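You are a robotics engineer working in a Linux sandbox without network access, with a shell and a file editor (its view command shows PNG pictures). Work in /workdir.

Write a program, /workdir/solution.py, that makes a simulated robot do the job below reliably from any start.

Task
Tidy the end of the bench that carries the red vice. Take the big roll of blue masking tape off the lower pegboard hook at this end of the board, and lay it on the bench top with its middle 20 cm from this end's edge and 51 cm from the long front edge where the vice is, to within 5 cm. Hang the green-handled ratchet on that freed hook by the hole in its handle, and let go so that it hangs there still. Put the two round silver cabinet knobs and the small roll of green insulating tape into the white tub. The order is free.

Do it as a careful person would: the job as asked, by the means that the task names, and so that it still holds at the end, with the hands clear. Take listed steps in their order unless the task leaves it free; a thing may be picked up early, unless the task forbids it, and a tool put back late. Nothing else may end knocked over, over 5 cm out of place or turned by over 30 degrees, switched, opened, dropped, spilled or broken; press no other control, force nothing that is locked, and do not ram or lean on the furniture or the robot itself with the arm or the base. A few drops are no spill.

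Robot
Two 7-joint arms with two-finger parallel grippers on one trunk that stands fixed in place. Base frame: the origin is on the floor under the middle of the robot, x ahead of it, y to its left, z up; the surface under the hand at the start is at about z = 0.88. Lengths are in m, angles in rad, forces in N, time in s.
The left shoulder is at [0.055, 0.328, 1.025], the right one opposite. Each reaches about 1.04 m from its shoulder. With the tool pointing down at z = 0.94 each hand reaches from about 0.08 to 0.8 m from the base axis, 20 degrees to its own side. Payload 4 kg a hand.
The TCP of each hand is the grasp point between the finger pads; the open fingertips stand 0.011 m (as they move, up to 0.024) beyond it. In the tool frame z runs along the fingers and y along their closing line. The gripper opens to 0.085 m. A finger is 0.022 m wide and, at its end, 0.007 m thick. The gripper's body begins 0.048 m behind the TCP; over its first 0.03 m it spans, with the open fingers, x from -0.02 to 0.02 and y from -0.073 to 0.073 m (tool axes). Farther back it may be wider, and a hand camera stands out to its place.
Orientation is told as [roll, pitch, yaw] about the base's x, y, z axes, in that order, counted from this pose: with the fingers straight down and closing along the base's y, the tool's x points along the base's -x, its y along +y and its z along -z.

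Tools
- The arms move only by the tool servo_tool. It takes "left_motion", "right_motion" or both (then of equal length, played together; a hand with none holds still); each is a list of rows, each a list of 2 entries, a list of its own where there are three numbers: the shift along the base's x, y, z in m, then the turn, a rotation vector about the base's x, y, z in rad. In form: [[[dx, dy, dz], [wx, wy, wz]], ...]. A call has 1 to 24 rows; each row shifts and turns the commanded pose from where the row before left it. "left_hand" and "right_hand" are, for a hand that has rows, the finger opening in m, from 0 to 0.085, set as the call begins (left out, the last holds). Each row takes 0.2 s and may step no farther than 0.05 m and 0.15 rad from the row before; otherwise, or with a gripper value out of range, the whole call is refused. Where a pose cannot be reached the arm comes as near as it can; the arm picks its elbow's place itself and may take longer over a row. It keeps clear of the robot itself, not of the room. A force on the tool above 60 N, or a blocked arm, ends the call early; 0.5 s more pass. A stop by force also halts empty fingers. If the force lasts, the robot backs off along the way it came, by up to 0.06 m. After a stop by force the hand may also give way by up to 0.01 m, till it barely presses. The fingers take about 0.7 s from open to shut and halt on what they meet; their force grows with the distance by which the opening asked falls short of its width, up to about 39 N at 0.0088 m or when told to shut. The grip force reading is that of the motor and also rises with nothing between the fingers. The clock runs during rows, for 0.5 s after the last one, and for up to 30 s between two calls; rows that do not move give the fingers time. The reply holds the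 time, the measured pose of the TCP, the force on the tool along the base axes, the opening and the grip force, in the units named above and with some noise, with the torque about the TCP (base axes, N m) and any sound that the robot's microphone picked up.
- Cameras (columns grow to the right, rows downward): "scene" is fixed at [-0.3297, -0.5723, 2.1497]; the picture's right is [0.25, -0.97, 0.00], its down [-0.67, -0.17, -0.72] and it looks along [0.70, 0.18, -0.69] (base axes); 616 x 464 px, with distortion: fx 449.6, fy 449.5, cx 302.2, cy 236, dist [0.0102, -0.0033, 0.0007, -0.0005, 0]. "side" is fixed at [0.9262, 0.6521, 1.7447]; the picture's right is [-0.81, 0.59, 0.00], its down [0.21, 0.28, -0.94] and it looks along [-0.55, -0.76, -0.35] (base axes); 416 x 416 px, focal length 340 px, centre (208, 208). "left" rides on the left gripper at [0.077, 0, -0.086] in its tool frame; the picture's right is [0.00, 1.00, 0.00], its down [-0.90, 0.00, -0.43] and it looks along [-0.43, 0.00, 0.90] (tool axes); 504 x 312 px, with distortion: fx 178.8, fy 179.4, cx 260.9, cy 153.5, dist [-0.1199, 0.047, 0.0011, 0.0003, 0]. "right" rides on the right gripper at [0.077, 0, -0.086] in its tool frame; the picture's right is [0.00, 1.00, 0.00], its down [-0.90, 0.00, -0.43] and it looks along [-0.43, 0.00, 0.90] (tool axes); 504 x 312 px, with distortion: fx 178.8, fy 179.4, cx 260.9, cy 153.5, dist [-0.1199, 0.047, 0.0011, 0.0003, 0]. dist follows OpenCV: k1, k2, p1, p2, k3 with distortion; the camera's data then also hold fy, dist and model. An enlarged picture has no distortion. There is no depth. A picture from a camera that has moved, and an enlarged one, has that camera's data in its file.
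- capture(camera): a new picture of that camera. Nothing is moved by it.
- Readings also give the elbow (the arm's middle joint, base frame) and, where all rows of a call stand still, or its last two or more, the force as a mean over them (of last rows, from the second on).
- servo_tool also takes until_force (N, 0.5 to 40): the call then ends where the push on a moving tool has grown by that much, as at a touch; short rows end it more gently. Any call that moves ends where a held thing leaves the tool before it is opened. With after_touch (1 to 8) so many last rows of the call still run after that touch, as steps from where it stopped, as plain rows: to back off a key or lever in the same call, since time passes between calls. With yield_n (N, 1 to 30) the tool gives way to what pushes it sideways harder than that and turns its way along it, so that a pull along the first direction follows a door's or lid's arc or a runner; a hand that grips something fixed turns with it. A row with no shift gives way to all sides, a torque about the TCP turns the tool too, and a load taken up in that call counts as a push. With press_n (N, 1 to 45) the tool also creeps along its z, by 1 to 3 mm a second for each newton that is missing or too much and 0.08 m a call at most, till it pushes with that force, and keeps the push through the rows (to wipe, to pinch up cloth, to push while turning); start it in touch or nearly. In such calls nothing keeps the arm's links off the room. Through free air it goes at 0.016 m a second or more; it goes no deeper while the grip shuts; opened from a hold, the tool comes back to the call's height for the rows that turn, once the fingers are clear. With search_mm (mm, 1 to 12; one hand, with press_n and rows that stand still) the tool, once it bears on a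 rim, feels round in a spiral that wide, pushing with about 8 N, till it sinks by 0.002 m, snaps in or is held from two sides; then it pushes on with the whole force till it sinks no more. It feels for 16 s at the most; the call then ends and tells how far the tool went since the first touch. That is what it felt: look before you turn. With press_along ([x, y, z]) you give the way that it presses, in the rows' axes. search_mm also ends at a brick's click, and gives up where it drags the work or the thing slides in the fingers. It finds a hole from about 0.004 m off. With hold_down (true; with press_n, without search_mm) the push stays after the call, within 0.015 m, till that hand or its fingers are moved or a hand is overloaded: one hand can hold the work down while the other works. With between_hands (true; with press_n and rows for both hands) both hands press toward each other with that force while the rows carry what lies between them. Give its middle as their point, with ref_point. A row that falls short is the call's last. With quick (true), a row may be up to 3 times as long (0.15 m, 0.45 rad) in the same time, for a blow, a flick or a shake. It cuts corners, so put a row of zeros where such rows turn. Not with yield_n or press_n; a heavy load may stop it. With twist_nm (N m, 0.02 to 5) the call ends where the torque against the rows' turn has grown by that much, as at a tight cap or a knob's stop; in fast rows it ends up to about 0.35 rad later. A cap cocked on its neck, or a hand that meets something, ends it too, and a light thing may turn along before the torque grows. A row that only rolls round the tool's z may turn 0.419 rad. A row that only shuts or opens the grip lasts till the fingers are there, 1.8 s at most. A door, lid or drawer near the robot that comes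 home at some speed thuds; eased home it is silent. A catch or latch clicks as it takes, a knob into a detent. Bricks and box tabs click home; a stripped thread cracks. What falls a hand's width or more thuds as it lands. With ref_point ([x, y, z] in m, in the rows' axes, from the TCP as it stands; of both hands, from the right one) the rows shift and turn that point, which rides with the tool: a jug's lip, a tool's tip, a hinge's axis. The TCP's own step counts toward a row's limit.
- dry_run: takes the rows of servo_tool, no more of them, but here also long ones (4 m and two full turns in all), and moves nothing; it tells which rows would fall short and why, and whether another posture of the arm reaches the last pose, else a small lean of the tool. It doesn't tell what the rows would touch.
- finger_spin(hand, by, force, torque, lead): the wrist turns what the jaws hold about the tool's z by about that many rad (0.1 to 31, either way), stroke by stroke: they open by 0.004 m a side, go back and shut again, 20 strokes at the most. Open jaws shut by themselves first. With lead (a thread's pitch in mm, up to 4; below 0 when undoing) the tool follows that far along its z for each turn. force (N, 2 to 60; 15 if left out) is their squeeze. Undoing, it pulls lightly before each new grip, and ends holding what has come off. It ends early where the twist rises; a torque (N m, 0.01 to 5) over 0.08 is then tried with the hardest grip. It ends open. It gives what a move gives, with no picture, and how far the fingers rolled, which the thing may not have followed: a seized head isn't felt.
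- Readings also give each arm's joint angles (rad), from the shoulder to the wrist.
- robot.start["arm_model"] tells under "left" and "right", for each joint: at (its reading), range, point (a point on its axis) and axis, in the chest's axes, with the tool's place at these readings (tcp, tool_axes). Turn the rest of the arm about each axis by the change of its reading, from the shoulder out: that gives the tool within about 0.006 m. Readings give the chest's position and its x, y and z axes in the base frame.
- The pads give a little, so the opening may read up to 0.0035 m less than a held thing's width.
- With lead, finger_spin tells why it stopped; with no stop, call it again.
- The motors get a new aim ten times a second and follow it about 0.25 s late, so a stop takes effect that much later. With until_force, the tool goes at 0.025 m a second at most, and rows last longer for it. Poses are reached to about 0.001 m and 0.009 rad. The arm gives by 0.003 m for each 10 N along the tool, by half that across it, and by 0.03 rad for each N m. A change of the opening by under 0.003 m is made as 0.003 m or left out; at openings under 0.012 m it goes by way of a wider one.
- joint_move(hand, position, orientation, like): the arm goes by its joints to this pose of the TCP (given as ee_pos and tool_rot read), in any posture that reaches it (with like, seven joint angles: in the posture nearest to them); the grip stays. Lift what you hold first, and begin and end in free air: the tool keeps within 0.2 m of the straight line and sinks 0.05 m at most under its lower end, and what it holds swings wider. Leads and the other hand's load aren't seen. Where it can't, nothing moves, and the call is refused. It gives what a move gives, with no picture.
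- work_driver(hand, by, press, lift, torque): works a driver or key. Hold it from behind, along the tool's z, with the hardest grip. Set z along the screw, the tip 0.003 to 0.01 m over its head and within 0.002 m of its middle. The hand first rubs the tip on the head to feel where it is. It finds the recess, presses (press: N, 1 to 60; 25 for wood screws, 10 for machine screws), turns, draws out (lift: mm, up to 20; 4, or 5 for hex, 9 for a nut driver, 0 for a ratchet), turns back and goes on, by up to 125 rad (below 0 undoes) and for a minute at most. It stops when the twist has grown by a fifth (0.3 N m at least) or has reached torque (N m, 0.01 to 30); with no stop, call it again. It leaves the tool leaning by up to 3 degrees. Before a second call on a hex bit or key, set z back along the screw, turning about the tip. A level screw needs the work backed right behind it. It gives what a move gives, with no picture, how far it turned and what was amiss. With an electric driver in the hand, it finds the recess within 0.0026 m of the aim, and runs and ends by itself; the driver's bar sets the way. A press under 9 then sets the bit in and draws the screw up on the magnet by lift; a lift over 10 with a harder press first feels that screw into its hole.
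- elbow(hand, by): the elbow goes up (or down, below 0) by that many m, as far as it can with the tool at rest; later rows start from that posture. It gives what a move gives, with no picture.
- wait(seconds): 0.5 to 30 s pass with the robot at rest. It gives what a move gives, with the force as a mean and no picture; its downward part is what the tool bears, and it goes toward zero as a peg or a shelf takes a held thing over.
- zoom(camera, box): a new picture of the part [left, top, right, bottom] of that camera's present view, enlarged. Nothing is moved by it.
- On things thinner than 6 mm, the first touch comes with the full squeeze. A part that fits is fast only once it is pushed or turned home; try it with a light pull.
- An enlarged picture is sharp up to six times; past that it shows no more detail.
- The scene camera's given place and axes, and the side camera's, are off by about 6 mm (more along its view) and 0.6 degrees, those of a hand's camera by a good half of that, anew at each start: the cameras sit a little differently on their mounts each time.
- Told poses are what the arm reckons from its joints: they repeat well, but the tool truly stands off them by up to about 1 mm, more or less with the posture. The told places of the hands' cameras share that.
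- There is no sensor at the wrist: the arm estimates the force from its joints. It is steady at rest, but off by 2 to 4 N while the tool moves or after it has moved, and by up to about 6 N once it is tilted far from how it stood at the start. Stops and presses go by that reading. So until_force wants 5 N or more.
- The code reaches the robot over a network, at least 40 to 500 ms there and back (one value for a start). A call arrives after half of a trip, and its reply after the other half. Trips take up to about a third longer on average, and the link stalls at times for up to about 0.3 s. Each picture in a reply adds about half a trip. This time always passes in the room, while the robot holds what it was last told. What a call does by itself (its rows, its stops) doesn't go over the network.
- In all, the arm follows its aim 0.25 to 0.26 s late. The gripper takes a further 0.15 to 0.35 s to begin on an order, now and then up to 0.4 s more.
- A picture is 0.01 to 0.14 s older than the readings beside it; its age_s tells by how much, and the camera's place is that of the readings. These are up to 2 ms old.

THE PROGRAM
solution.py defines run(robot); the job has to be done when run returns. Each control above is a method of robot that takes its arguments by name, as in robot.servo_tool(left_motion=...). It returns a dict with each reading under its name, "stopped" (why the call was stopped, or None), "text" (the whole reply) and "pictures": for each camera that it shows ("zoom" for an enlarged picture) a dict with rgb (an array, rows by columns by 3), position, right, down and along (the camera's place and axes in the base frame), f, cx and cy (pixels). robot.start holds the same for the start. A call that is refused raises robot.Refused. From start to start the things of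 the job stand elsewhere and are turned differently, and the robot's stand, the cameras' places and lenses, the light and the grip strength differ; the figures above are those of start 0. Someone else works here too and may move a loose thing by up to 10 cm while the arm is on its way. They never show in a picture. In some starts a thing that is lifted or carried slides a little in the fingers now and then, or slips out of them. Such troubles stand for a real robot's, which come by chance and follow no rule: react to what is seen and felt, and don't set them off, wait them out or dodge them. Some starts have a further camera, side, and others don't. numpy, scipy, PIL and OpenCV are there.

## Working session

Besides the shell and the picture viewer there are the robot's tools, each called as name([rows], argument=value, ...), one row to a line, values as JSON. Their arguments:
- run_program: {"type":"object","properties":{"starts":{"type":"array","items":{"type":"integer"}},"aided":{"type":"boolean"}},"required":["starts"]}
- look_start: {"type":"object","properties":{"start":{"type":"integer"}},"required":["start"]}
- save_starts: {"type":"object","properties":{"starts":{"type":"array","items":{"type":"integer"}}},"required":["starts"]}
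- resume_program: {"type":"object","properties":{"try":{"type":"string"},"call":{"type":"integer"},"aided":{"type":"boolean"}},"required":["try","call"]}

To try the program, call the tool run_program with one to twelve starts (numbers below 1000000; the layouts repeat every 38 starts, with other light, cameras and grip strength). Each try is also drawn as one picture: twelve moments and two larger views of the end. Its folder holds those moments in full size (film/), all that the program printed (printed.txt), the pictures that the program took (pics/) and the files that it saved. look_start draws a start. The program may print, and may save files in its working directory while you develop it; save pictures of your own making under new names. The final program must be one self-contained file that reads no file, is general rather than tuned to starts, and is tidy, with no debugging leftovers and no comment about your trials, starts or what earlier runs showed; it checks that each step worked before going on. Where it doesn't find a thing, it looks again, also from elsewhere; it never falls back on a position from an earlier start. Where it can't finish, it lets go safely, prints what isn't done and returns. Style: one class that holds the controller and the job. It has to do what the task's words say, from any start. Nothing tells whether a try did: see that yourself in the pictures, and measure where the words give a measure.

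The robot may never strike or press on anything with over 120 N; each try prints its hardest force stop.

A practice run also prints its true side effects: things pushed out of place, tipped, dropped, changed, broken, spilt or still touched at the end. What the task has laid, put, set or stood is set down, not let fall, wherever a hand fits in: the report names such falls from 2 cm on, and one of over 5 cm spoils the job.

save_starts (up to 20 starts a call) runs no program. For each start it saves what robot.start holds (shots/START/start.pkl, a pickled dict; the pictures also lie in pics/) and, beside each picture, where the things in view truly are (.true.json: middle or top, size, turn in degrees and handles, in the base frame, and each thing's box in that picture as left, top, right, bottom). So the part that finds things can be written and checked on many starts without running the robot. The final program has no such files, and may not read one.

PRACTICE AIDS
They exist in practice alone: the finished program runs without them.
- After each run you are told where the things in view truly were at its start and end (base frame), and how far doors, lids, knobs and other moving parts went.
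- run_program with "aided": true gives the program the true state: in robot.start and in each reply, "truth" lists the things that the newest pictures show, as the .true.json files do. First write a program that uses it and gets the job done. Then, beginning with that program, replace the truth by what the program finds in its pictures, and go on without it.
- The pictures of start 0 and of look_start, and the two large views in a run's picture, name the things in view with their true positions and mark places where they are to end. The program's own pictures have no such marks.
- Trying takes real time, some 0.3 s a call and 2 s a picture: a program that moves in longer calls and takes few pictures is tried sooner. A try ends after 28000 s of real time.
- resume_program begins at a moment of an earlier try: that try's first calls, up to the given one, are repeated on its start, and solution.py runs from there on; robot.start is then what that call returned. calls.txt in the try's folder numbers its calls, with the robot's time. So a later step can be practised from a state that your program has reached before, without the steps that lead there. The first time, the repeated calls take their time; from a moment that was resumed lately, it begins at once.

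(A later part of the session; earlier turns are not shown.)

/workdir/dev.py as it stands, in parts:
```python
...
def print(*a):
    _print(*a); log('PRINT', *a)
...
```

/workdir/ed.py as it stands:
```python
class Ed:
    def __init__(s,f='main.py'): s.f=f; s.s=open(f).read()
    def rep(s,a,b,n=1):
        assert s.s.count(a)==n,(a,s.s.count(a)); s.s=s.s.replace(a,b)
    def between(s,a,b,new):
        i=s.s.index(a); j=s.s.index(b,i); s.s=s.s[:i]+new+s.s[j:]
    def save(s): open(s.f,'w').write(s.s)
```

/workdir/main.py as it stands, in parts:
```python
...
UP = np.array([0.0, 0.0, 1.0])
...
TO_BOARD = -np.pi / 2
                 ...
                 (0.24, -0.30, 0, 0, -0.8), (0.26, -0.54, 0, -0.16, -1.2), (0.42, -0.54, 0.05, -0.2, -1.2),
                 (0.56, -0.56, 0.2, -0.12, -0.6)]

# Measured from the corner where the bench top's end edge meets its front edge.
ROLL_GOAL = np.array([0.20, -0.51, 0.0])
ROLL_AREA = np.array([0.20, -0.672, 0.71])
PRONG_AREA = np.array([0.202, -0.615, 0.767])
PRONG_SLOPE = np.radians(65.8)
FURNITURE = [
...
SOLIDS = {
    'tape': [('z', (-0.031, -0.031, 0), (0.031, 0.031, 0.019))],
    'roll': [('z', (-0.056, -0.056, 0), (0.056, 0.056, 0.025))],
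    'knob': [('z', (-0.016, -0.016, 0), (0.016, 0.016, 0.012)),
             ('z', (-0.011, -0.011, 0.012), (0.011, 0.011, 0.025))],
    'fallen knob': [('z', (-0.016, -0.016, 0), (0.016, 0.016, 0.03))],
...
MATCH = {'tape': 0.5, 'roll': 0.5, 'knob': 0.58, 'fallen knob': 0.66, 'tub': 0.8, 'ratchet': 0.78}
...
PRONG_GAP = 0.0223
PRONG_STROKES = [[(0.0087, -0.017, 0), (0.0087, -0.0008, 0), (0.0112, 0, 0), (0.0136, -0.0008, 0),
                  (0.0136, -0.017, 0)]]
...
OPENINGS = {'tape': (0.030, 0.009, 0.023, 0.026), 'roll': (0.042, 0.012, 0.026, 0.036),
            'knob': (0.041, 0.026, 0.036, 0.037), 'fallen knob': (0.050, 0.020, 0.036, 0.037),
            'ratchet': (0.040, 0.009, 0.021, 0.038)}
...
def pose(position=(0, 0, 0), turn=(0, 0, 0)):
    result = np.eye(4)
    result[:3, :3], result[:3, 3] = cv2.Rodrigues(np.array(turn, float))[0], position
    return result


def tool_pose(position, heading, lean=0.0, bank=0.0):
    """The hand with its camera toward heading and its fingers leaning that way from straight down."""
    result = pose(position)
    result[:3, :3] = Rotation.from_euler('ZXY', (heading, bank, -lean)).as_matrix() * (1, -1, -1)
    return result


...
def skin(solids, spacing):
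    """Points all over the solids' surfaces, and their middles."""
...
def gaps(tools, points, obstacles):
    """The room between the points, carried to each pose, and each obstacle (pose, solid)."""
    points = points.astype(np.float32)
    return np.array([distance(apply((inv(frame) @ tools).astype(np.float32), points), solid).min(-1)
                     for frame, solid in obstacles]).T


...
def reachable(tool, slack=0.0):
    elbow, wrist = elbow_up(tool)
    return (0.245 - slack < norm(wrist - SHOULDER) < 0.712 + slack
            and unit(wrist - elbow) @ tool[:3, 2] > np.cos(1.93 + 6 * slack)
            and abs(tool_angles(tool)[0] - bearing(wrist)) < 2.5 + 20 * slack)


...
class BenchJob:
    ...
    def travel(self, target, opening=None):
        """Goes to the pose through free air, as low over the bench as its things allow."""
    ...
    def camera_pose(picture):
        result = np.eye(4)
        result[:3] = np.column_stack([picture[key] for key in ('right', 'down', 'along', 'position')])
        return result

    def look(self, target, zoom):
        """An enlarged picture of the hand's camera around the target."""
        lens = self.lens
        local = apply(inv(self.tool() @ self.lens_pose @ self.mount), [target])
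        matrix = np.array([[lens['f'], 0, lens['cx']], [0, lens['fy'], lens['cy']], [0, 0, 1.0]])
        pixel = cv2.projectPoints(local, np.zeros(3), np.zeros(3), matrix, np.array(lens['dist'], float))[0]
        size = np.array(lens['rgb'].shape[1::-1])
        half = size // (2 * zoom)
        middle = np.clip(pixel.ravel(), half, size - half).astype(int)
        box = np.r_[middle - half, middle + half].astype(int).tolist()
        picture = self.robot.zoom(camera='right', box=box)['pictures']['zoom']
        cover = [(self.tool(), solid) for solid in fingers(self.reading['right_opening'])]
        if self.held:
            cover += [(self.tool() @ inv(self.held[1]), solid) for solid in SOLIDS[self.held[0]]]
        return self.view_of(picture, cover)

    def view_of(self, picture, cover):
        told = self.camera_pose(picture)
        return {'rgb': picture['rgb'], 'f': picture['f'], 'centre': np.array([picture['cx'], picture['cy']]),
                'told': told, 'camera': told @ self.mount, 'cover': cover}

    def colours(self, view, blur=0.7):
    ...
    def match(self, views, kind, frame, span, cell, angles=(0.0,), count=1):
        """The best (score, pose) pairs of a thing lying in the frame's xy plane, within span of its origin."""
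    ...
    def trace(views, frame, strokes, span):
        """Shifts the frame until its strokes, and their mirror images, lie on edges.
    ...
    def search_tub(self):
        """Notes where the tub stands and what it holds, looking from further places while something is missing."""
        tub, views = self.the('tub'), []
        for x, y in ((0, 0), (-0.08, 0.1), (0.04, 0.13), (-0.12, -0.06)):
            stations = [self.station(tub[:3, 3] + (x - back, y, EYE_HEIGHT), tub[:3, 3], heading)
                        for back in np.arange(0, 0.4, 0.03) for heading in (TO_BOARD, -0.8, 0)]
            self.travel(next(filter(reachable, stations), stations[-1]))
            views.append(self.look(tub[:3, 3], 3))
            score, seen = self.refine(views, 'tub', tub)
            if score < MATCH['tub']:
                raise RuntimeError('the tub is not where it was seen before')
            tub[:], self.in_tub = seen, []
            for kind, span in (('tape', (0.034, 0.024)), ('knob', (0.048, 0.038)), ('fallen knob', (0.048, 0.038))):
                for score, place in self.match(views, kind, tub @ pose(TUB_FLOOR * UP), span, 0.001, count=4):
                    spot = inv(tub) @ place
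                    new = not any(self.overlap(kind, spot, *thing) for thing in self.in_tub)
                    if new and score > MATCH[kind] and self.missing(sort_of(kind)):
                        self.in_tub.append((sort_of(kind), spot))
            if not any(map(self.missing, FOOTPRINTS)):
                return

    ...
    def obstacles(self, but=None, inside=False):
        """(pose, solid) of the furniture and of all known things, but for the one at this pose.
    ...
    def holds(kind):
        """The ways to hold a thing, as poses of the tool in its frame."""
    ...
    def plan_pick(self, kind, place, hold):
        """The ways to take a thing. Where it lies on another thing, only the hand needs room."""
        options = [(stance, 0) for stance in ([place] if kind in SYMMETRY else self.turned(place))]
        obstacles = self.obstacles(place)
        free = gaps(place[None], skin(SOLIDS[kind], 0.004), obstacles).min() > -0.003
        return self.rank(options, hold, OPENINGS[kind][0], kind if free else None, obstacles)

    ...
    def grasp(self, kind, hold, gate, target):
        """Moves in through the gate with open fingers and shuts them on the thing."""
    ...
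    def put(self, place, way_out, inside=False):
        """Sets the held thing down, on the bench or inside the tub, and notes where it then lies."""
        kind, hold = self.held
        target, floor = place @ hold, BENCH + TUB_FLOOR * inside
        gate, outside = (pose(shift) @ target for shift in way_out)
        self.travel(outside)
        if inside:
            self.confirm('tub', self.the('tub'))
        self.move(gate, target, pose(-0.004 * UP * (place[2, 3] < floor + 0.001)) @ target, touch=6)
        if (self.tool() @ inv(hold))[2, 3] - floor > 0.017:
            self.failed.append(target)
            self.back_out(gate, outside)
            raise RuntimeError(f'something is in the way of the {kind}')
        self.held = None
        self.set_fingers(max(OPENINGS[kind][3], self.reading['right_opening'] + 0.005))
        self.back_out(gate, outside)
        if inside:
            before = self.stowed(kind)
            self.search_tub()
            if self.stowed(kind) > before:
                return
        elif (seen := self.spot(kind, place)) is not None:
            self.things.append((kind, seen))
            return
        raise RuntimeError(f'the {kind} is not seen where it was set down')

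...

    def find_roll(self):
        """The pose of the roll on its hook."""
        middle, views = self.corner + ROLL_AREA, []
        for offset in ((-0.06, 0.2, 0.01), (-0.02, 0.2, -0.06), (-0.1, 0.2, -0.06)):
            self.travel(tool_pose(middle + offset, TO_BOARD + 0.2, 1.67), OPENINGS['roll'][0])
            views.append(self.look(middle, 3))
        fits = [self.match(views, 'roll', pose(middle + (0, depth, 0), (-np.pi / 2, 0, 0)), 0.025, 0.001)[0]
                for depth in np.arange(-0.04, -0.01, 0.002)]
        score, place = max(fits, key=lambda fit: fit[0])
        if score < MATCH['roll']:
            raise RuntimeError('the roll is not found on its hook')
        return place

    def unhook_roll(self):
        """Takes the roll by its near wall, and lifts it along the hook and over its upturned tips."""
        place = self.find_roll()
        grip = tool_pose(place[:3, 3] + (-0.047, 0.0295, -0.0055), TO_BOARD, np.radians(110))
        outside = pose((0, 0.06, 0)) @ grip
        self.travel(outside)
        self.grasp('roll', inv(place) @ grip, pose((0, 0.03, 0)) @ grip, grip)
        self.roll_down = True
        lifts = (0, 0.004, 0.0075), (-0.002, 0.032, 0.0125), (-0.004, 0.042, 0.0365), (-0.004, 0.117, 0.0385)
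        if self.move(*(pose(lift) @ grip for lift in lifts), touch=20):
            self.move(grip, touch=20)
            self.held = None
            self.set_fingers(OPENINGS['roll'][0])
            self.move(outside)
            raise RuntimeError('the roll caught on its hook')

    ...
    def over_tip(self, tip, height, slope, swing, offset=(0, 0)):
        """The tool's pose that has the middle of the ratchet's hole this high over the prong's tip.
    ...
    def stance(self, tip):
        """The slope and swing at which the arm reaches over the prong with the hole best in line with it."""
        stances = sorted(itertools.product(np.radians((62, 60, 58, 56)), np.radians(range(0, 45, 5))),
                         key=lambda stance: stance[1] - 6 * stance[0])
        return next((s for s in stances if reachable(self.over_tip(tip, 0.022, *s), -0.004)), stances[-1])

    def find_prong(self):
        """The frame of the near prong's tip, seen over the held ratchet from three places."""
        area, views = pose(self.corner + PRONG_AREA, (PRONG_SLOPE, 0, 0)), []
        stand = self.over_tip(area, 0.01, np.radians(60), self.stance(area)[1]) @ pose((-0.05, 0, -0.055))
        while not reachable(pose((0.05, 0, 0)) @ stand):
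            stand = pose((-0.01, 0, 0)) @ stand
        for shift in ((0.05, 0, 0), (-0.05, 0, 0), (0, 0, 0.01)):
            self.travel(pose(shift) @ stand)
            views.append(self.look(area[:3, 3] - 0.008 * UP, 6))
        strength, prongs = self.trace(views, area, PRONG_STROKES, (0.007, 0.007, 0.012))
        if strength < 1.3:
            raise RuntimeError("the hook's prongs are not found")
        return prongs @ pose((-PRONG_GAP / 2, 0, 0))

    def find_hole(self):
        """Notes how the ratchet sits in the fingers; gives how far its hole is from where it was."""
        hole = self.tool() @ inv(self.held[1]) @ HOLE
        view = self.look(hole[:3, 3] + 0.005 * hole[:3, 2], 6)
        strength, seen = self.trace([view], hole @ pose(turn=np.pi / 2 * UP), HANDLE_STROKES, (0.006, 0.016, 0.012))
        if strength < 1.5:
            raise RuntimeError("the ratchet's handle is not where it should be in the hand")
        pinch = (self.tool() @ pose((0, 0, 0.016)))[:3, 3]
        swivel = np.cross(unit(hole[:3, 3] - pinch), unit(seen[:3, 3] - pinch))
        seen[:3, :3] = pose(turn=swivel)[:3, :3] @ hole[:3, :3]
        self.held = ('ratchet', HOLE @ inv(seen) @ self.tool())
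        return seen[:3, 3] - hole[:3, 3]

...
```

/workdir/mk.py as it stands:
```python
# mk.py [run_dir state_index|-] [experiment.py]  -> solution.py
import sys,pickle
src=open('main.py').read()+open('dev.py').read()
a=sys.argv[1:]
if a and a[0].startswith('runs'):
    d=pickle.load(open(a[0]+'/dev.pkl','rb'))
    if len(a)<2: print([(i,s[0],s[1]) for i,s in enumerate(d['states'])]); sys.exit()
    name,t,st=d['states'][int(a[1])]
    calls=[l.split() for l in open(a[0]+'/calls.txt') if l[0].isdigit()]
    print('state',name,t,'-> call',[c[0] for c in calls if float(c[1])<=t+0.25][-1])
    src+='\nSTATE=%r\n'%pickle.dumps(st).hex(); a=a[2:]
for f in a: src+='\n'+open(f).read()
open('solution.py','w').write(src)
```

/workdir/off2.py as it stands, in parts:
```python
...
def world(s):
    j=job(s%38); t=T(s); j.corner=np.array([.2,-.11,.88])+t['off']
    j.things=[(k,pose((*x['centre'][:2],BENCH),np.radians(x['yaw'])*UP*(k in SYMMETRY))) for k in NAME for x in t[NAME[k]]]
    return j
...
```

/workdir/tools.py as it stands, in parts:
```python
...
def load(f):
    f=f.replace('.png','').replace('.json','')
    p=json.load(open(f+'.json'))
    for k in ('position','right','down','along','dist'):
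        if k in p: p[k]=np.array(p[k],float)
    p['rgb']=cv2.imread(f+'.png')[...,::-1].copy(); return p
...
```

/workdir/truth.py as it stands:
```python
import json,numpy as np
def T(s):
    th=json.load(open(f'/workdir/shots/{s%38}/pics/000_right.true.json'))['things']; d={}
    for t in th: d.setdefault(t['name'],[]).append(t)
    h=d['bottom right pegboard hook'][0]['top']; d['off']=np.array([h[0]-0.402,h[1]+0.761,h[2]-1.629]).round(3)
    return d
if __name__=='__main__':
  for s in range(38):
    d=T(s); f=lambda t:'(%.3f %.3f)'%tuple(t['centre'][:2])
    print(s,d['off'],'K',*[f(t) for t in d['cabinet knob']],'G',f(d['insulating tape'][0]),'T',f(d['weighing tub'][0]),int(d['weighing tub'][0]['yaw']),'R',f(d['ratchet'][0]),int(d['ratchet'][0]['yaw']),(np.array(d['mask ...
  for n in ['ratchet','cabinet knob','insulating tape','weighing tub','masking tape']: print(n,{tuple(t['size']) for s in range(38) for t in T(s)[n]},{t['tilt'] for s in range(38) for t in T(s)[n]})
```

View /workdir/runs/065_start233/film.png

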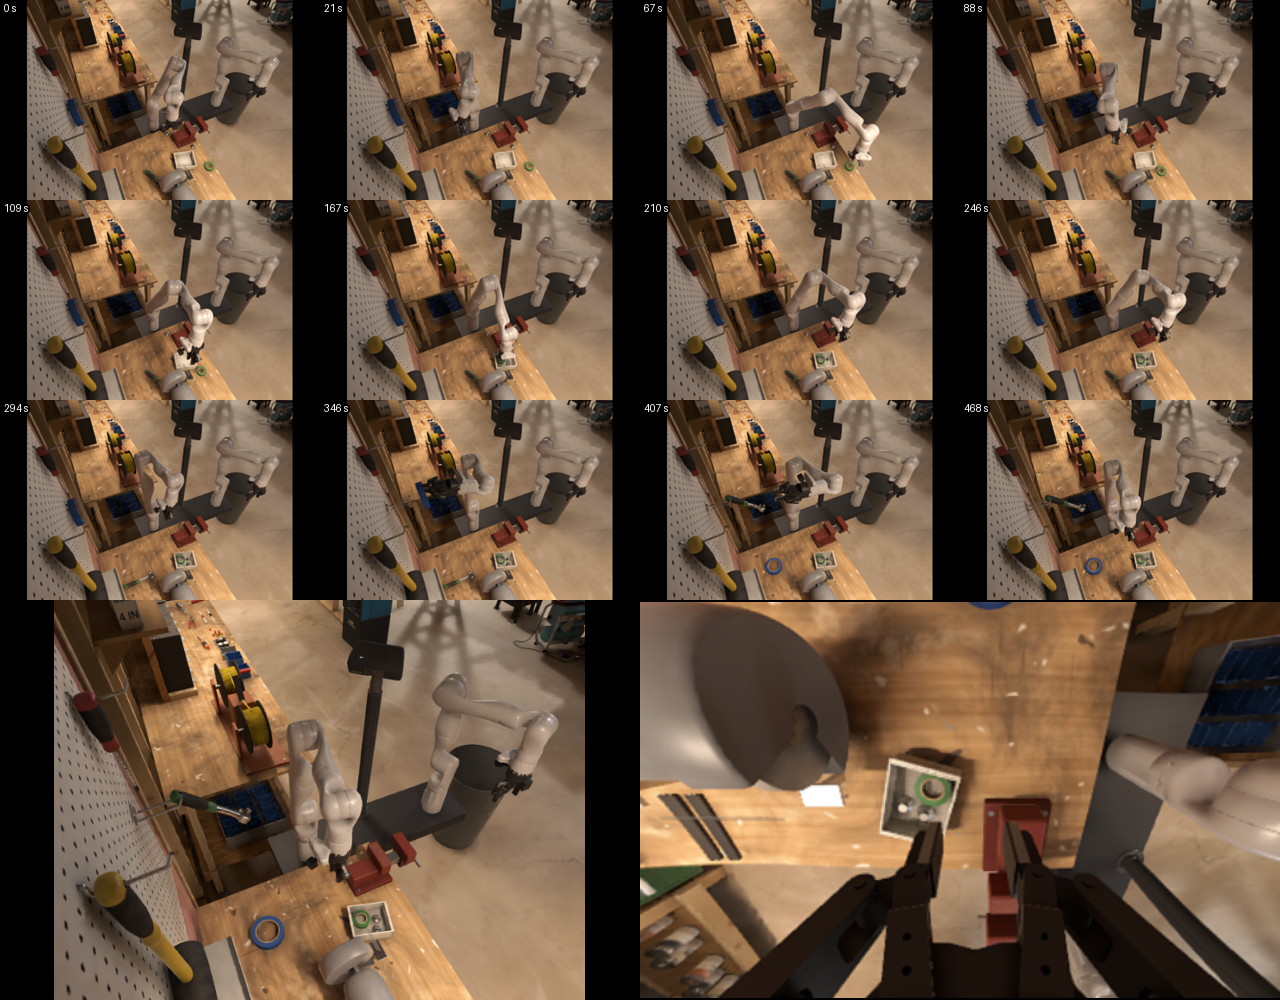

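View /workdir/start0/pics/000_scene.png

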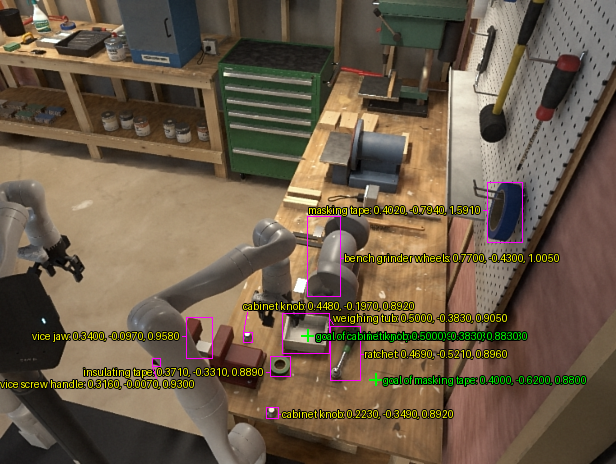

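```bash
cd /workdir; grep -A14 "knob slipped" runs/065_start223/log.txt | grep -v "  mv" | cut -c1-250; grep -E "TUB|SURVEY|PRINT" runs/065_start223/log.txt | cut -c1-260; grep -E "TUB|SURVEY|PRINT" runs/065_start232/log.txt | cut -c1-260; ls start0 start0/pics
```

```text
PRINT Trouble: the knob slipped from the fingers.
SCORES tub[1.12, 0.66] ratchet[1.13, 0.68] roll[0.0, 0.0] tape[] knob[0.86, 0.82, 0.46]
SURVEY corner (0.2010 -0.1610 0.8800) tub(0.4678 -0.3956 0.8800) yaw -35.3 ratchet(0.4670 -0.5990 0.8800) yaw 13.5 knob(0.3202 -0.3524 0.8800) yaw -125.6 knob(0.3150 -0.4750 0.8800) yaw -125.6 tub: ['tape']
STEP deliver knob t 231.4
SURVEY corner (0.2010 -0.1610 0.8800) tub(0.4653 -0.3939 0.8800) yaw -35.7 ratchet(0.4680 -0.5988 0.8800) yaw 13.1 tape(0.5000 -0.2120 0.8800) yaw -90.0 knob(0.3190 -0.3580 0.8800) yaw -90.0 knob(0.3160 -0.4740 0.8800) yaw -90.0 tub: []
PRINT Trouble: the fingers did not shut on the tape.
SURVEY corner (0.2010 -0.1610 0.8800) tub(0.4653 -0.3939 0.8800) yaw -35.6 ratchet(0.4680 -0.5988 0.8800) yaw 13.4 tape(0.5630 -0.2750 0.8800) yaw -125.7 knob(0.3196 -0.3582 0.8800) yaw -125.7 knob(0.3156 -0.4742 0.8800) yaw -125.7 tub: []
TUB view 23 (0.4653 -0.3939 0.8800) yaw -35.6 tape[0.96, 0.13, 0.13, -0.04] knob[0.81, 0.39, 0.32, 0.32] fallen knob[0.66, 0.41, 0.38, 0.37] [('tape', [-23.0, -16.0])]
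PRINT Trouble: the knob slipped from the fingers.
SURVEY corner (0.2010 -0.1610 0.8800) tub(0.4678 -0.3956 0.8800) yaw -35.3 ratchet(0.4670 -0.5990 0.8800) yaw 13.5 knob(0.3202 -0.3524 0.8800) yaw -125.6 knob(0.3150 -0.4750 0.8800) yaw -125.6 tub: ['tape']
TUB view 37 (0.4678 -0.3956 0.8800) yaw -35.3 tape[0.95, 0.14, 0.12, 0.03] knob[0.81, 0.75, 0.39, 0.37] fallen knob[0.65, 0.56, 0.4, 0.4] [('tape', [-26.0, -16.0]), ('knob', [1.0, 30.0])]
TUB view 40 (0.4678 -0.3956 0.8800) yaw -35.3 tape[0.95, 0.15, 0.12, 0.03] knob[0.8, 0.76, 0.73, 0.41] fallen knob[0.66, 0.6, 0.57, 0.41] [('tape', [-26.0, -16.0]), ('knob', [1.0, 30.0]), ('knob', [35.0, -10.0])]
SURVEY corner (0.2010 -0.1610 0.8800) tub(0.4678 -0.3956 0.8800) yaw -35.2 roll(0.4006 -0.6682 0.8800) yaw -125.3 tub: ['tape', 'knob', 'knob']
PRINT The job is done.
SURVEY corner (0.1990 -0.1110 0.8800) tub(0.7523 -0.2681 0.8800) yaw -83.6 ratchet(0.4384 -0.3610 0.8800) yaw -135.6 tape(0.5980 -0.1550 0.8800) yaw -90.0 knob(0.2250 -0.3040 0.8800) yaw -90.0 knob(0.2310 -0.4000 0.8800) yaw -90.0 tub: []
TUB view 12 (0.7523 -0.2681 0.8800) yaw -82.9 tape[0.84, 0.13, 0.12, 0.0] knob[0.73, 0.32, 0.3, 0.28] fallen knob[0.59, 0.36, 0.35, 0.35] [('tape', [24.0, 16.0])]
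PRINT Trouble: the knob slipped from the fingers.
TUB view 27 (0.7542 -0.2679 0.8800) yaw -84.0 tape[0.82, 0.12, 0.12, -0.0] knob[0.65, 0.3, 0.3, 0.29] fallen knob[0.47, 0.42, 0.39, 0.35] [('tape', [24.0, 16.0])]
SURVEY corner (0.1990 -0.1110 0.8800) tub(0.7544 -0.2679 0.8800) yaw -83.9 ratchet(0.4384 -0.3612 0.8800) yaw -135.7 knob(0.2311 -0.4000 0.8800) yaw -174.0 fallen knob(0.6800 -0.2311 0.8800) yaw -174.0 tub: ['tape']
TUB view 37 (0.7544 -0.2679 0.8800) yaw -83.9 tape[0.84, 0.13, 0.12, -0.03] knob[0.84, 0.71, 0.34, 0.33] fallen knob[0.64, 0.59, 0.37, 0.37] [('tape', [24.0, 16.0]), ('knob', [7.0, -27.0])]
TUB view 41 (0.7563 -0.2677 0.8800) yaw -84.6 tape[0.86, 0.13, 0.13, -0.04] knob[0.8, 0.7, 0.42, 0.39] fallen knob[0.84, 0.7, 0.57, 0.35] [('tape', [25.0, 16.0]), ('knob', [7.0, -28.0]), ('knob', [-30.0, -8.0])]
SURVEY corner (0.1990 -0.1110 0.8800) tub(0.7553 -0.2677 0.8800) yaw -85.2 roll(0.3968 -0.6190 0.8800) yaw -174.6 tub: ['tape', 'knob', 'knob']
PRINT The job is done.
start0:
pics

start0/pics:
000_left.json
000_left.png
000_right.json
000_right.png
000_scene.json
000_scene.png
000_side.json
000_side.png
```

```bash
cd /workdir; python3 - <<'E'
from ed import Ed
e=Ed('main.py')
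e.rep('''        matrix = np.array([[lens['f'], 0, lens['cx']], [0, lens['fy'], lens['cy']], [0, 0, 1.0]])
        pixel = cv2.projectPoints(local, np.zeros(3), np.zeros(3), matrix, np.array(lens['dist'], float))[0]
''','''        matrix = np.array([[lens['f'], 0, lens['cx']], [0, lens.get('fy', lens['f']), lens['cy']], [0, 0, 1.0]])
        bend = np.array(lens.get('dist', np.zeros(5)), float)
        pixel = cv2.projectPoints(local, np.zeros(3), np.zeros(3), matrix, bend)[0]
''')
e.rep('''                 (0.56, -0.56, 0.2, -0.12, -0.6)]
''','''                 (0.56, -0.56, 0.2, -0.12, -0.6)]
# The hand's shifts for looking at the roll on its hook and at the prongs: a first set, and one for looking again.
ROLL_LOOKOUTS = (((-0.06, 0.2, 0.01), (-0.02, 0.2, -0.06), (-0.1, 0.2, -0.06)),
                 ((-0.01, 0.25, -0.02), (-0.07, 0.25, -0.1), (-0.14, 0.24, -0.02)))
PRONG_LOOKOUTS = (((0.05, 0, 0), (-0.05, 0, 0), (0, 0, 0.01)),
                  ((0.03, 0.015, -0.015), (-0.075, 0.01, -0.005), (-0.025, 0.02, 0)))
''')
e.between('    def find_roll(self):','    def unhook_roll','''    def find_roll(self):
        """The pose of the roll on its hook."""
        middle = self.corner + ROLL_AREA
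        for shifts in ROLL_LOOKOUTS:
            views = [self.look_from(tool_pose(middle + shift, TO_BOARD + 0.2, 1.67), middle, 3) for shift in shifts]
            fits = [self.match(views, 'roll', pose(middle + (0, depth, 0), (-np.pi / 2, 0, 0)), 0.025, 0.001)[0]
                    for depth in np.arange(-0.04, -0.01, 0.002)]
            score, place = max(fits, key=lambda fit: fit[0])
            if score > MATCH['roll']:
                return place
        raise RuntimeError('the roll is not found on its hook')

''')
e.rep('''        self.travel(outside)
        self.grasp('roll',''','''        self.travel(outside, OPENINGS['roll'][0])
        self.grasp('roll',''')
e.between('    def find_prong(self):','    def find_hole','''    def find_prong(self):
        """The frame of the near prong's tip, seen over the held ratchet."""
        area = pose(self.corner + PRONG_AREA, (PRONG_SLOPE, 0, 0))
        stand = self.over_tip(area, 0.01, np.radians(60), self.stance(area)[1]) @ pose((-0.05, 0, -0.055))
        while not reachable(pose((0.05, 0, 0)) @ stand):
            stand = pose((-0.01, 0, 0)) @ stand
        for shifts in PRONG_LOOKOUTS:
            views = [self.look_from(pose(shift) @ stand, area[:3, 3] - 0.008 * UP, 6) for shift in shifts]
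            strength, prongs = self.trace(views, area, PRONG_STROKES, (0.007, 0.007, 0.012))
            if strength > 1.3:
                return prongs @ pose((-PRONG_GAP / 2, 0, 0))
        raise RuntimeError("the hook's prongs are not found")

''')
e.rep('''    def view_of(self, picture, cover):
        told = self.camera_pose(picture)
        return {'rgb': picture['rgb'], 'f': picture['f'], 'centre': np.array([picture['cx'], picture['cy']]),
                'told': told, 'camera': told @ self.mount, 'cover': cover}
''','''    def look_from(self, tool, target, zoom):
        self.travel(tool)
        return self.look(target, zoom)
''')
e.rep('''        return self.view_of(picture, cover)
''','''        told = self.camera_pose(picture)
        return {'rgb': picture['rgb'], 'f': picture['f'], 'centre': np.array([picture['cx'], picture['cy']]),
                'told': told, 'camera': told @ self.mount, 'cover': cover}
''')
e.rep('''            self.travel(next(filter(reachable, stations), stations[-1]))
            views.append(self.look(tub[:3, 3], 3))
''','''            views.append(self.look_from(next(filter(reachable, stations), stations[-1]), tub[:3, 3], 3))
''')
e.save()
E
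grep -n "view_of" *.py | grep -v "^main_v\|^solution" | head; sed -n '/def look(self/,/def colours/p' main.py; grep -n "while not reachable" -A2 main.py
cat > e_look.py <<'E'
# second lookouts first
ROLL_LOOKOUTS = ROLL_LOOKOUTS[::-1]; PRONG_LOOKOUTS = PRONG_LOOKOUTS[::-1]
E
python3 mk.py e_look.py
```

```text
off1.py:14:    t0=time.time(); j=job(s); t=T(s); V=[j.view_of(p,[]) for p in d['survey']]
    def look(self, target, zoom):
        """An enlarged picture of the hand's camera around the target."""
        lens = self.lens
        local = apply(inv(self.tool() @ self.lens_pose @ self.mount), [target])
        matrix = np.array([[lens['f'], 0, lens['cx']], [0, lens.get('fy', lens['f']), lens['cy']], [0, 0, 1.0]])
        bend = np.array(lens.get('dist', np.zeros(5)), float)
        pixel = cv2.projectPoints(local, np.zeros(3), np.zeros(3), matrix, bend)[0]
        size = np.array(lens['rgb'].shape[1::-1])
        half = size // (2 * zoom)
        middle = np.clip(pixel.ravel(), half, size - half).astype(int)
        box = np.r_[middle - half, middle + half].astype(int).tolist()
        picture = self.robot.zoom(camera='right', box=box)['pictures']['zoom']
        cover = [(self.tool(), solid) for solid in fingers(self.reading['right_opening'])]
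        if self.held:
            cover += [(self.tool() @ inv(self.held[1]), solid) for solid in SOLIDS[self.held[0]]]
        told = self.camera_pose(picture)
        return {'rgb': picture['rgb'], 'f': picture['f'], 'centre': np.array([picture['cx'], picture['cy']]),
                'told': told, 'camera': told @ self.mount, 'cover': cover}

    def look_from(self, tool, target, zoom):
        self.travel(tool)
        return self.look(target, zoom)

    def colours(self, view, blur=0.7):
1068:        while not reachable(pose((0.05, 0, 0)) @ stand):
1069-            stand = pose((-0.01, 0, 0)) @ stand
1070-        for shifts in PRONG_LOOKOUTS:
```

```bash
cd /workdir; python3 - <<'E'
from ed import Ed
e=Ed('main.py')
e.rep('''        while not reachable(pose((0.05, 0, 0)) @ stand):
            stand = pose((-0.01, 0, 0)) @ stand
''','''        stands = (pose((-back, 0, 0)) @ stand for back in np.arange(0, 0.3, 0.01))
        stand = next((nearer for nearer in stands if reachable(pose((0.05, 0, 0)) @ nearer)), stand)
''')
e.rep("bend = np.array(lens.get('dist'","distortion = np.array(lens.get('dist'")
e.rep("matrix, bend)[0]","matrix, distortion)[0]")
e.save()
E
python3 mk.py e_look.py; awk 'length>120' main.py
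```

```text
(no output)
```

run_program(starts=[15,17,3,0])

```text
start 15: the program ran to its end; ended at 346 s after 145 calls; force stops 0; side effects: none; picture: runs/066_start15/film.png
truly, at the start (base frame, m): masking tape middle [0.552, -0.844, 1.591], turned -11.0 degrees; ratchet middle [0.457, -0.502, 0.896], turned -26.0 degrees; bottom right pegboard hook top [0.552, -0.811, 1.629], turned 180.0 degrees; insulating tape middle [0.793, -0.218, 0.889], turned -128.0 degrees; weighing tub inside top [0.651, -0.223, 0.883], turned -17.0 degrees; cabinet knob middle [0.366, -0.213, 0.892], turned -176.0 degrees; cabinet knob middle [0.665, -0.463, 0.892], turned 106.0 degrees; vice jaw middle [0.49, -0.147, 0.958], slid to 0.0 (shut 0.0, open 0.064); vice screw handle middle [0.466, -0.057, 0.93], turned to 0.0 degrees (shut 0.0, open 3840.0); weighing tub middle [0.651, -0.223, 0.905], turned -17.0 degrees
truly, at the end (base frame, m): 
truly, parts that move: vice jaw slides from 0 (shut) to 64 (open) mm: 0 at the start, 0 to 0 on the way, 0 at the end; vice screw handle turns from 0 (shut) to 3840 (open) degrees: 0 at the start, 0 to 0 on the way, 0 at the end; bench grinder wheels turns from 0 (shut) to 180 (open) degrees: 0 at the start, 0 to 0 on the way, 0 at the end; bench grinder switch turns from -7 (shut) to 7 (open) degrees: -7 at the start, -7 to -7 on the way, -7 at the end
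The job is done.

start 17: the program ran to its end; ended at 364 s after 145 calls; force stops 0; side effects: none; picture: runs/066_start17/film.png
truly, at the start (base frame, m): masking tape middle [0.352, -0.844, 1.591], turned -11.0 degrees; ratchet middle [0.472, -0.416, 0.896], turned 13.0 degrees; bottom right pegboard hook top [0.352, -0.811, 1.629], turned 180.0 degrees; insulating tape middle [0.601, -0.215, 0.889], turned 126.0 degrees; weighing tub inside top [0.501, -0.614, 0.883], turned 82.0 degrees; cabinet knob middle [0.209, -0.506, 0.892], turned -134.0 degrees; cabinet knob middle [0.213, -0.42, 0.892], turned 126.0 degrees; vice jaw middle [0.29, -0.147, 0.958], slid to 0.0 (shut 0.0, open 0.064); vice screw handle middle [0.266, -0.057, 0.93], turned to 0.0 degrees (shut 0.0, open 3840.0); weighing tub middle [0.501, -0.614, 0.905], turned 82.0 degrees; bench grinder wheels middle [0.72, -0.48, 1.005], turned to 0.0 degrees (shut 0.0, open 180.0); bench grinder switch middle [0.72, -0.405, 0.908], turned to -7.0 degrees (shut -7.0, open 7.0)
truly, at the end (base frame, m): masking tape middle [0.347, -0.67, 0.892], turned -73.0 degrees; ratchet middle [0.341, -0.717, 1.573], turned 91.0 degrees; bottom right pegboard hook top [0.352, -0.811, 1.629], turned 180.0 degrees; insulating tape middle [0.49, -0.586, 0.893], turned -13.0 degrees; weighing tub inside top [0.501, -0.614, 0.883], turned 82.0 degrees; cabinet knob middle [0.529, -0.619, 0.896], turned -56.0 degrees; cabinet knob middle [0.485, -0.647, 0.896], turned 108.0 degrees; vice jaw middle [0.29, -0.147, 0.958], slid to 0.0 (shut 0.0, open 0.064); bench grinder wheels middle [0.72, -0.48, 1.005], turned to 0.0 degrees (shut 0.0, open 180.0); weighing tub middle [0.501, -0.614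, 0.905], turned 82.0 degrees; bench grinder switch middle [0.72, -0.405, 0.908], turned to -7.0 degrees (shut -7.0, open 7.0); vice screw handle middle [0.266, -0.057, 0.93], turned to 0.0 degrees (shut 0.0, open 3840.0)
truly, parts that move: vice jaw slides from 0 (shut) to 64 (open) mm: 0 at the start, 0 to 0 on the way, 0 at the end; vice screw handle turns from 0 (shut) to 3840 (open) degrees: 0 at the start, 0 to 0 on the way, 0 at the end; bench grinder wheels turns from 0 (shut) to 180 (open) degrees: 0 at the start, 0 to 0 on the way, 0 at the end; bench grinder switch turns from -7 (shut) to 7 (open) degrees: -7 at the start, -7 to -7 on the way, -7 at the end
The job is done.

start 3: the program ran to its end; ended at 1395 s after 512 calls; force stops 0; side effects: none; picture: runs/066_start3/film.png
truly, at the start (base frame, m): masking tape middle [0.452, -0.844, 1.591], turned -11.0 degrees; ratchet middle [0.569, -0.563, 0.896], turned 174.0 degrees; bottom right pegboard hook top [0.452, -0.811, 1.629], turned 180.0 degrees; insulating tape middle [0.605, -0.369, 0.889], turned -24.0 degrees; weighing tub inside top [0.675, -0.234, 0.883], turned -179.0 degrees; cabinet knob middle [0.487, -0.228, 0.892], turned -162.0 degrees; cabinet knob middle [0.296, -0.624, 0.892], turned -156.0 degrees; vice jaw middle [0.39, -0.147, 0.958], slid to 0.0 (shut 0.0, open 0.064); vice screw handle middle [0.366, -0.057, 0.93], turned to 0.0 degrees (shut 0.0, open 3840.0); weighing tub middle [0.675, -0.234, 0.905], turned -179.0 degrees
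truly, at the end (base frame, m): 
truly, parts that move: vice jaw slides from 0 (shut) to 64 (open) mm: 0 at the start, 0 to 0 on the way, 0 at the end; vice screw handle turns from 0 (shut) to 3840 (open) degrees: 0 at the start, 0 to 0 on the way, 0 at the end; bench grinder wheels turns from 0 (shut) to 180 (open) degrees: 0 at the start, 0 to 0 on the way, 0 at the end; bench grinder switch turns from -7 (shut) to 7 (open) degrees: -7 at the start, -7 to -7 on the way, -7 at the end
Trouble: the fingers did not shut on the tape.
Trouble: there is no room to move the tape.
Trouble: there is no room to move the tape.
Trouble: there is no room to move the tape.
Trouble: there is no room to move the tape.
Trouble: there is no room to move the tape.
Trouble: there is no room to move the tape.
Trouble: there is no room to move the tape.
Trouble: there is no room to move the tape.
Not done: putting the green tape into the tub.

start 0: the program ran to its end; ended at 405 s after 169 calls; force stops 0; side effects: none; picture: runs/066_start0/film.png
truly, at the start (base frame, m): masking tape middle [0.402, -0.794, 1.591], turned -11.0 degrees; ratchet middle [0.469, -0.521, 0.896], turned 169.0 degrees; bottom right pegboard hook top [0.402, -0.761, 1.629], turned 180.0 degrees; insulating tape middle [0.371, -0.331, 0.889], turned -139.0 degrees; weighing tub inside top [0.5, -0.383, 0.883], turned -84.0 degrees; cabinet knob middle [0.448, -0.197, 0.892], turned 44.0 degrees; cabinet knob middle [0.223, -0.349, 0.892], turned 155.0 degrees; weighing tub middle [0.5, -0.383, 0.905], turned -84.0 degrees; vice jaw middle [0.34, -0.097, 0.958], slid to 0.0 (shut 0.0, open 0.064); vice screw handle middle [0.316, -0.007, 0.93], turned to 0.0 degrees (shut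 0.0, open 3840.0); bench grinder wheels middle [0.77, -0.43, 1.005], turned to 0.0 degrees (shut 0.0, open 180.0)
truly, at the end (base frame, m): masking tape middle [0.399, -0.619, 0.892], turned -73.0 degrees; ratchet middle [0.392, -0.667, 1.573], turned 89.0 degrees; bottom right pegboard hook top [0.402, -0.761, 1.629], turned 180.0 degrees; insulating tape middle [0.52, -0.406, 0.893], turned 137.0 degrees; weighing tub inside top [0.5, -0.383, 0.883], turned -84.0 degrees; cabinet knob middle [0.511, -0.348, 0.896], turned -57.0 degrees; cabinet knob middle [0.471, -0.385, 0.896], turned -149.0 degrees; weighing tub middle [0.5, -0.383, 0.905], turned -84.0 degrees; vice jaw middle [0.34, -0.097, 0.958], slid to 0.0 (shut 0.0, open 0.064); bench grinder wheels middle [0.77, -0.43, 1.005], turned to 0.0 degrees (shut 0.0, open 180.0); vice screw handle middle [0.316, -0.007, 0.93], turned to 0.0 degrees (shut 0.0, open 3840.0); bench grinder switch middle [0.77, -0.355, 0.908], turned to -7.0 degrees (shut -7.0, open 7.0)
truly, parts that move: vice jaw slides from 0 (shut) to 64 (open) mm: 0 at the start, 0 to 0 on the way, 0 at the end; vice screw handle turns from 0 (shut) to 3840 (open) degrees: 0 at the start, 0 to 0 on the way, 0 at the end; bench grinder wheels turns from 0 (shut) to 180 (open) degrees: 0 at the start, 0 to 0 on the way, 0 at the end; bench grinder switch turns from -7 (shut) to 7 (open) degrees: -7 at the start, -7 to -7 on the way, -7 at the end
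Trouble: the ratchet is not where it was seen before.
The job is done.
```

```bash
cd /workdir
grep -h -E "^(ROLL|TRACE prong)" runs/066_start*/log.txt; grep -E "SURVEY|PRINT" runs/066_start3/log.txt | cut -c1-250 | head -6; python3 - <<'E'
import pickle,cv2,numpy as np
d=pickle.load(open('runs/066_start3/dev.pkl','rb'))
print(len(d['views']))
im=np.vstack([np.hstack([cv2.resize(d['views'][i]['rgb'],(504,312)) for i in r]) for r in ((17,18),(19,20))])
cv2.imwrite('tmp.png',im[...,::-1])
E
```

```text
ROLL (0.2020 -0.6940 0.7110)
TRACE prong view 39 1.91 (0.4038 -0.7250 1.6466) shift [ 0.8  1.  -0.4]
ROLL (0.2030 -0.6940 0.7120)
TRACE prong view 28 1.97 (0.5534 -0.7757 1.6474) shift [2.4 0.3 0.4]
ROLL (0.2020 -0.6960 0.7110)
TRACE prong view 28 1.93 (0.3513 -0.7756 1.6463) shift [ 0.3  0.4 -0.7]
ROLL (0.2040 -0.6960 0.7110)
TRACE prong view 89 1.80 (0.4526 -0.7741 1.6473) shift [1.6 1.9 0.3]
SURVEY corner (0.2490 -0.1610 0.8800) tub(0.6750 -0.2350 0.8800) yaw 1.0 ratchet(0.5680 -0.5631 0.8800) yaw 174.2 tape(0.6040 -0.3700 0.8800) yaw -90.0 knob(0.4870 -0.2290 0.8800) yaw -90.0 knob(0.2950 -0.6250 0.8800) yaw -90.0 tub: []
PRINT Trouble: the fingers did not shut on the tape.
SURVEY corner (0.2490 -0.1610 0.8800) tub(0.6750 -0.2340 0.8800) yaw 0.4 ratchet(0.5680 -0.5631 0.8800) yaw 174.6 tape(0.6910 -0.3980 0.8800) yaw -88.9 knob(0.4870 -0.2290 0.8800) yaw -88.9 knob(0.2950 -0.6250 0.8800) yaw -88.9 tub: []
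PRINT Trouble: there is no room to move the tape.
SURVEY corner (0.2490 -0.1610 0.8800) tub(0.6750 -0.2350 0.8800) yaw 0.6 ratchet(0.5680 -0.5631 0.8800) yaw 174.8 tape(0.6910 -0.3980 0.8800) yaw -89.5 knob(0.4870 -0.2290 0.8800) yaw -89.5 knob(0.2950 -0.6250 0.8800) yaw -89.5 tub: []
PRINT Trouble: there is no room to move the tape.
223
```

View /workdir/tmp.png

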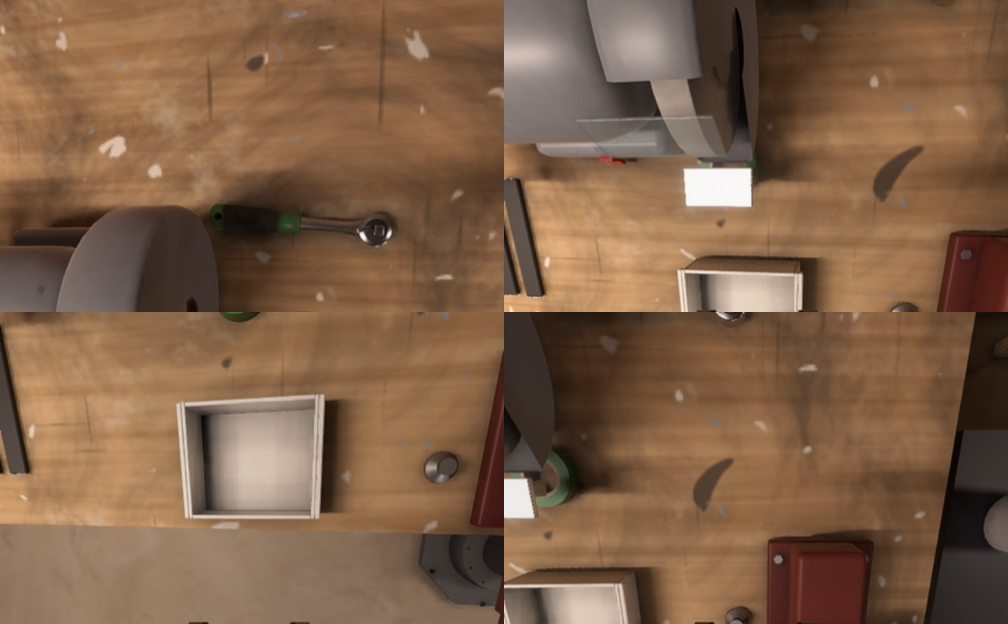

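```bash
cd /workdir; nproc; sed -i "s/j.view_of(p,\[\])/view_of(j,p)/" off1.py; head -12 off1.py; cat > off3.py <<'E'
# dead zones: displaced things, furniture + tub as obstacles
import os
os.environ['OMP_NUM_THREADS']=os.environ['OPENBLAS_NUM_THREADS']='1'
from off2 import *
def samples(s,n=10):
    rng=np.random.default_rng(s); j=world(s); out=[]
    for kind,place in list(j.things):
        if kind=='tub': continue
        k=0
        for _ in range(200):
            a=rng.uniform(0,2*np.pi); d=rng.uniform(0.06,0.1)
            p=pose((d*np.cos(a),d*np.sin(a),0))@place@pose(turn=rng.uniform(-.3,.3)*UP)
            rel=p[:3,3]-j.corner
            if rel[0]<0.02 or rel[1]>-0.02: continue
            if gaps(p[None],skin(SOLIDS[kind],0.004),j.obstacles(place)).min()<0.002: continue
            out.append((s,kind,p)); k+=1
            if k==n: break
    return out
def test(a):
    s,kind,p=a; j=world(s); j.things=[t for t in j.things if t[0]=='tub']+[(kind,p)]
    best=(np.inf,None)
    for i,h in enumerate(j.holds(kind)):
        pl=j.plan_pick(kind,p,h)
        if pl: best=min(best,(pl[0][0],i))
        if best[0]<1.5: break
    return s,kind,p,(p[:3,3]-j.corner)[:2],best
if __name__=='__main__':
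    S=[x for s in range(38) for x in samples(s,int(sys.argv[1]))] if sys.argv[1].isdigit() else [r[:3] for r in pickle.load(open('dead.pkl','rb')) if r[4][0]>1.5]
    with Pool(os.cpu_count()) as P: R=P.map(test,S,4)
    if sys.argv[1].isdigit(): pickle.dump(R,open('dead.pkl','wb'))
    for kind in ('tape','knob','ratchet'):
        r=[x for x in R if x[1]==kind]; print(kind,len(r),'none',sum(np.isinf(x[4][0]) for x in r),'tight',sum(1.5<x[4][0]<np.inf for x in r))
    for x in R:
        if x[4][0]>1.5: print(x[0],x[1],x[3].round(3),'yaw %.0f'%np.degrees(np.arctan2(x[2][1,0],x[2][0,0])),'cost %.1f'%x[4][0],x[4][1])
E
time timeout 560 python3 off3.py 6
```

```text
2
import sys,time,pickle,glob
from main import *
from truth import T
from vis import datasets
NAME={'tape':'insulating tape','knob':'cabinet knob','tub':'weighing tub','ratchet':'ratchet'}
class R: pass
def job(s):
    r=R(); r.start=pickle.load(open(f'shots/{s}/start.pkl','rb')); return BenchJob(r)
def err(t,kind,P):
    e=min((np.r_[P[:2,3]-x['centre'][:2],(np.degrees(np.arctan2(P[1,0],P[0,0]))-x['yaw']+90)%180-90] for x in t[NAME[kind]]),key=lambda e:norm(e[:2]))
    return '%.1f'%(norm(e[:2])*1000)+('/%.0f'%e[2] if kind in SYMMETRY else '')
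if __name__=='__main__':
tape 228 none 4 tight 0
knob 456 none 13 tight 7
ratchet 228 none 5 tight 2
3 tape [ 0.424 -0.228] yaw 5 cost inf None
5 ratchet [ 0.424 -0.442] yaw 20 cost 3.9 8
6 tape [ 0.447 -0.232] yaw 11 cost inf None
7 ratchet [ 0.475 -0.442] yaw 90 cost inf None
8 knob [ 0.034 -0.043] yaw 10 cost 7.3 0
9 knob [ 0.401 -0.417] yaw -13 cost 3.6 4
10 knob [ 0.423 -0.322] yaw 13 cost inf None
10 knob [ 0.429 -0.327] yaw -4 cost inf None
11 ratchet [ 0.391 -0.318] yaw -9 cost inf None
11 ratchet [ 0.39  -0.406] yaw -15 cost inf None
12 ratchet [ 0.351 -0.372] yaw 135 cost 1.9 3
13 knob [ 0.402 -0.283] yaw -9 cost inf None
13 knob [ 0.454 -0.231] yaw -2 cost inf None
13 knob [ 0.424 -0.262] yaw -8 cost inf None
14 knob [ 0.436 -0.386] yaw 10 cost inf None
14 knob [ 0.377 -0.332] yaw -6 cost inf None
14 knob [ 0.382 -0.339] yaw 6 cost 3.9 4
16 ratchet [ 0.374 -0.396] yaw 16 cost inf None
20 knob [ 0.43  -0.416] yaw -2 cost inf None
25 knob [ 0.048 -0.054] yaw 7 cost 5.3 2
26 tape [ 0.441 -0.269] yaw 2 cost inf None
26 tape [ 0.424 -0.281] yaw 13 cost inf None
27 knob [ 0.056 -0.066] yaw 1 cost 4.2 4
27 knob [ 0.06  -0.056] yaw 0 cost inf None
28 knob [ 0.391 -0.399] yaw 16 cost 2.2 4
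30 knob [ 0.421 -0.327] yaw -6 cost inf None
30 knob [ 0.389 -0.228] yaw -1 cost inf None
30 knob [ 0.408 -0.254] yaw 17 cost inf None
30 knob [ 0.4   -0.214] yaw 14 cost inf None
33 ratchet [ 0.272 -0.348] yaw 28 cost inf None
37 knob [ 0.36  -0.335] yaw -1 cost 4.0 4
real	1m37.231s
user	2m18.330s
sys	0m50.865s
```

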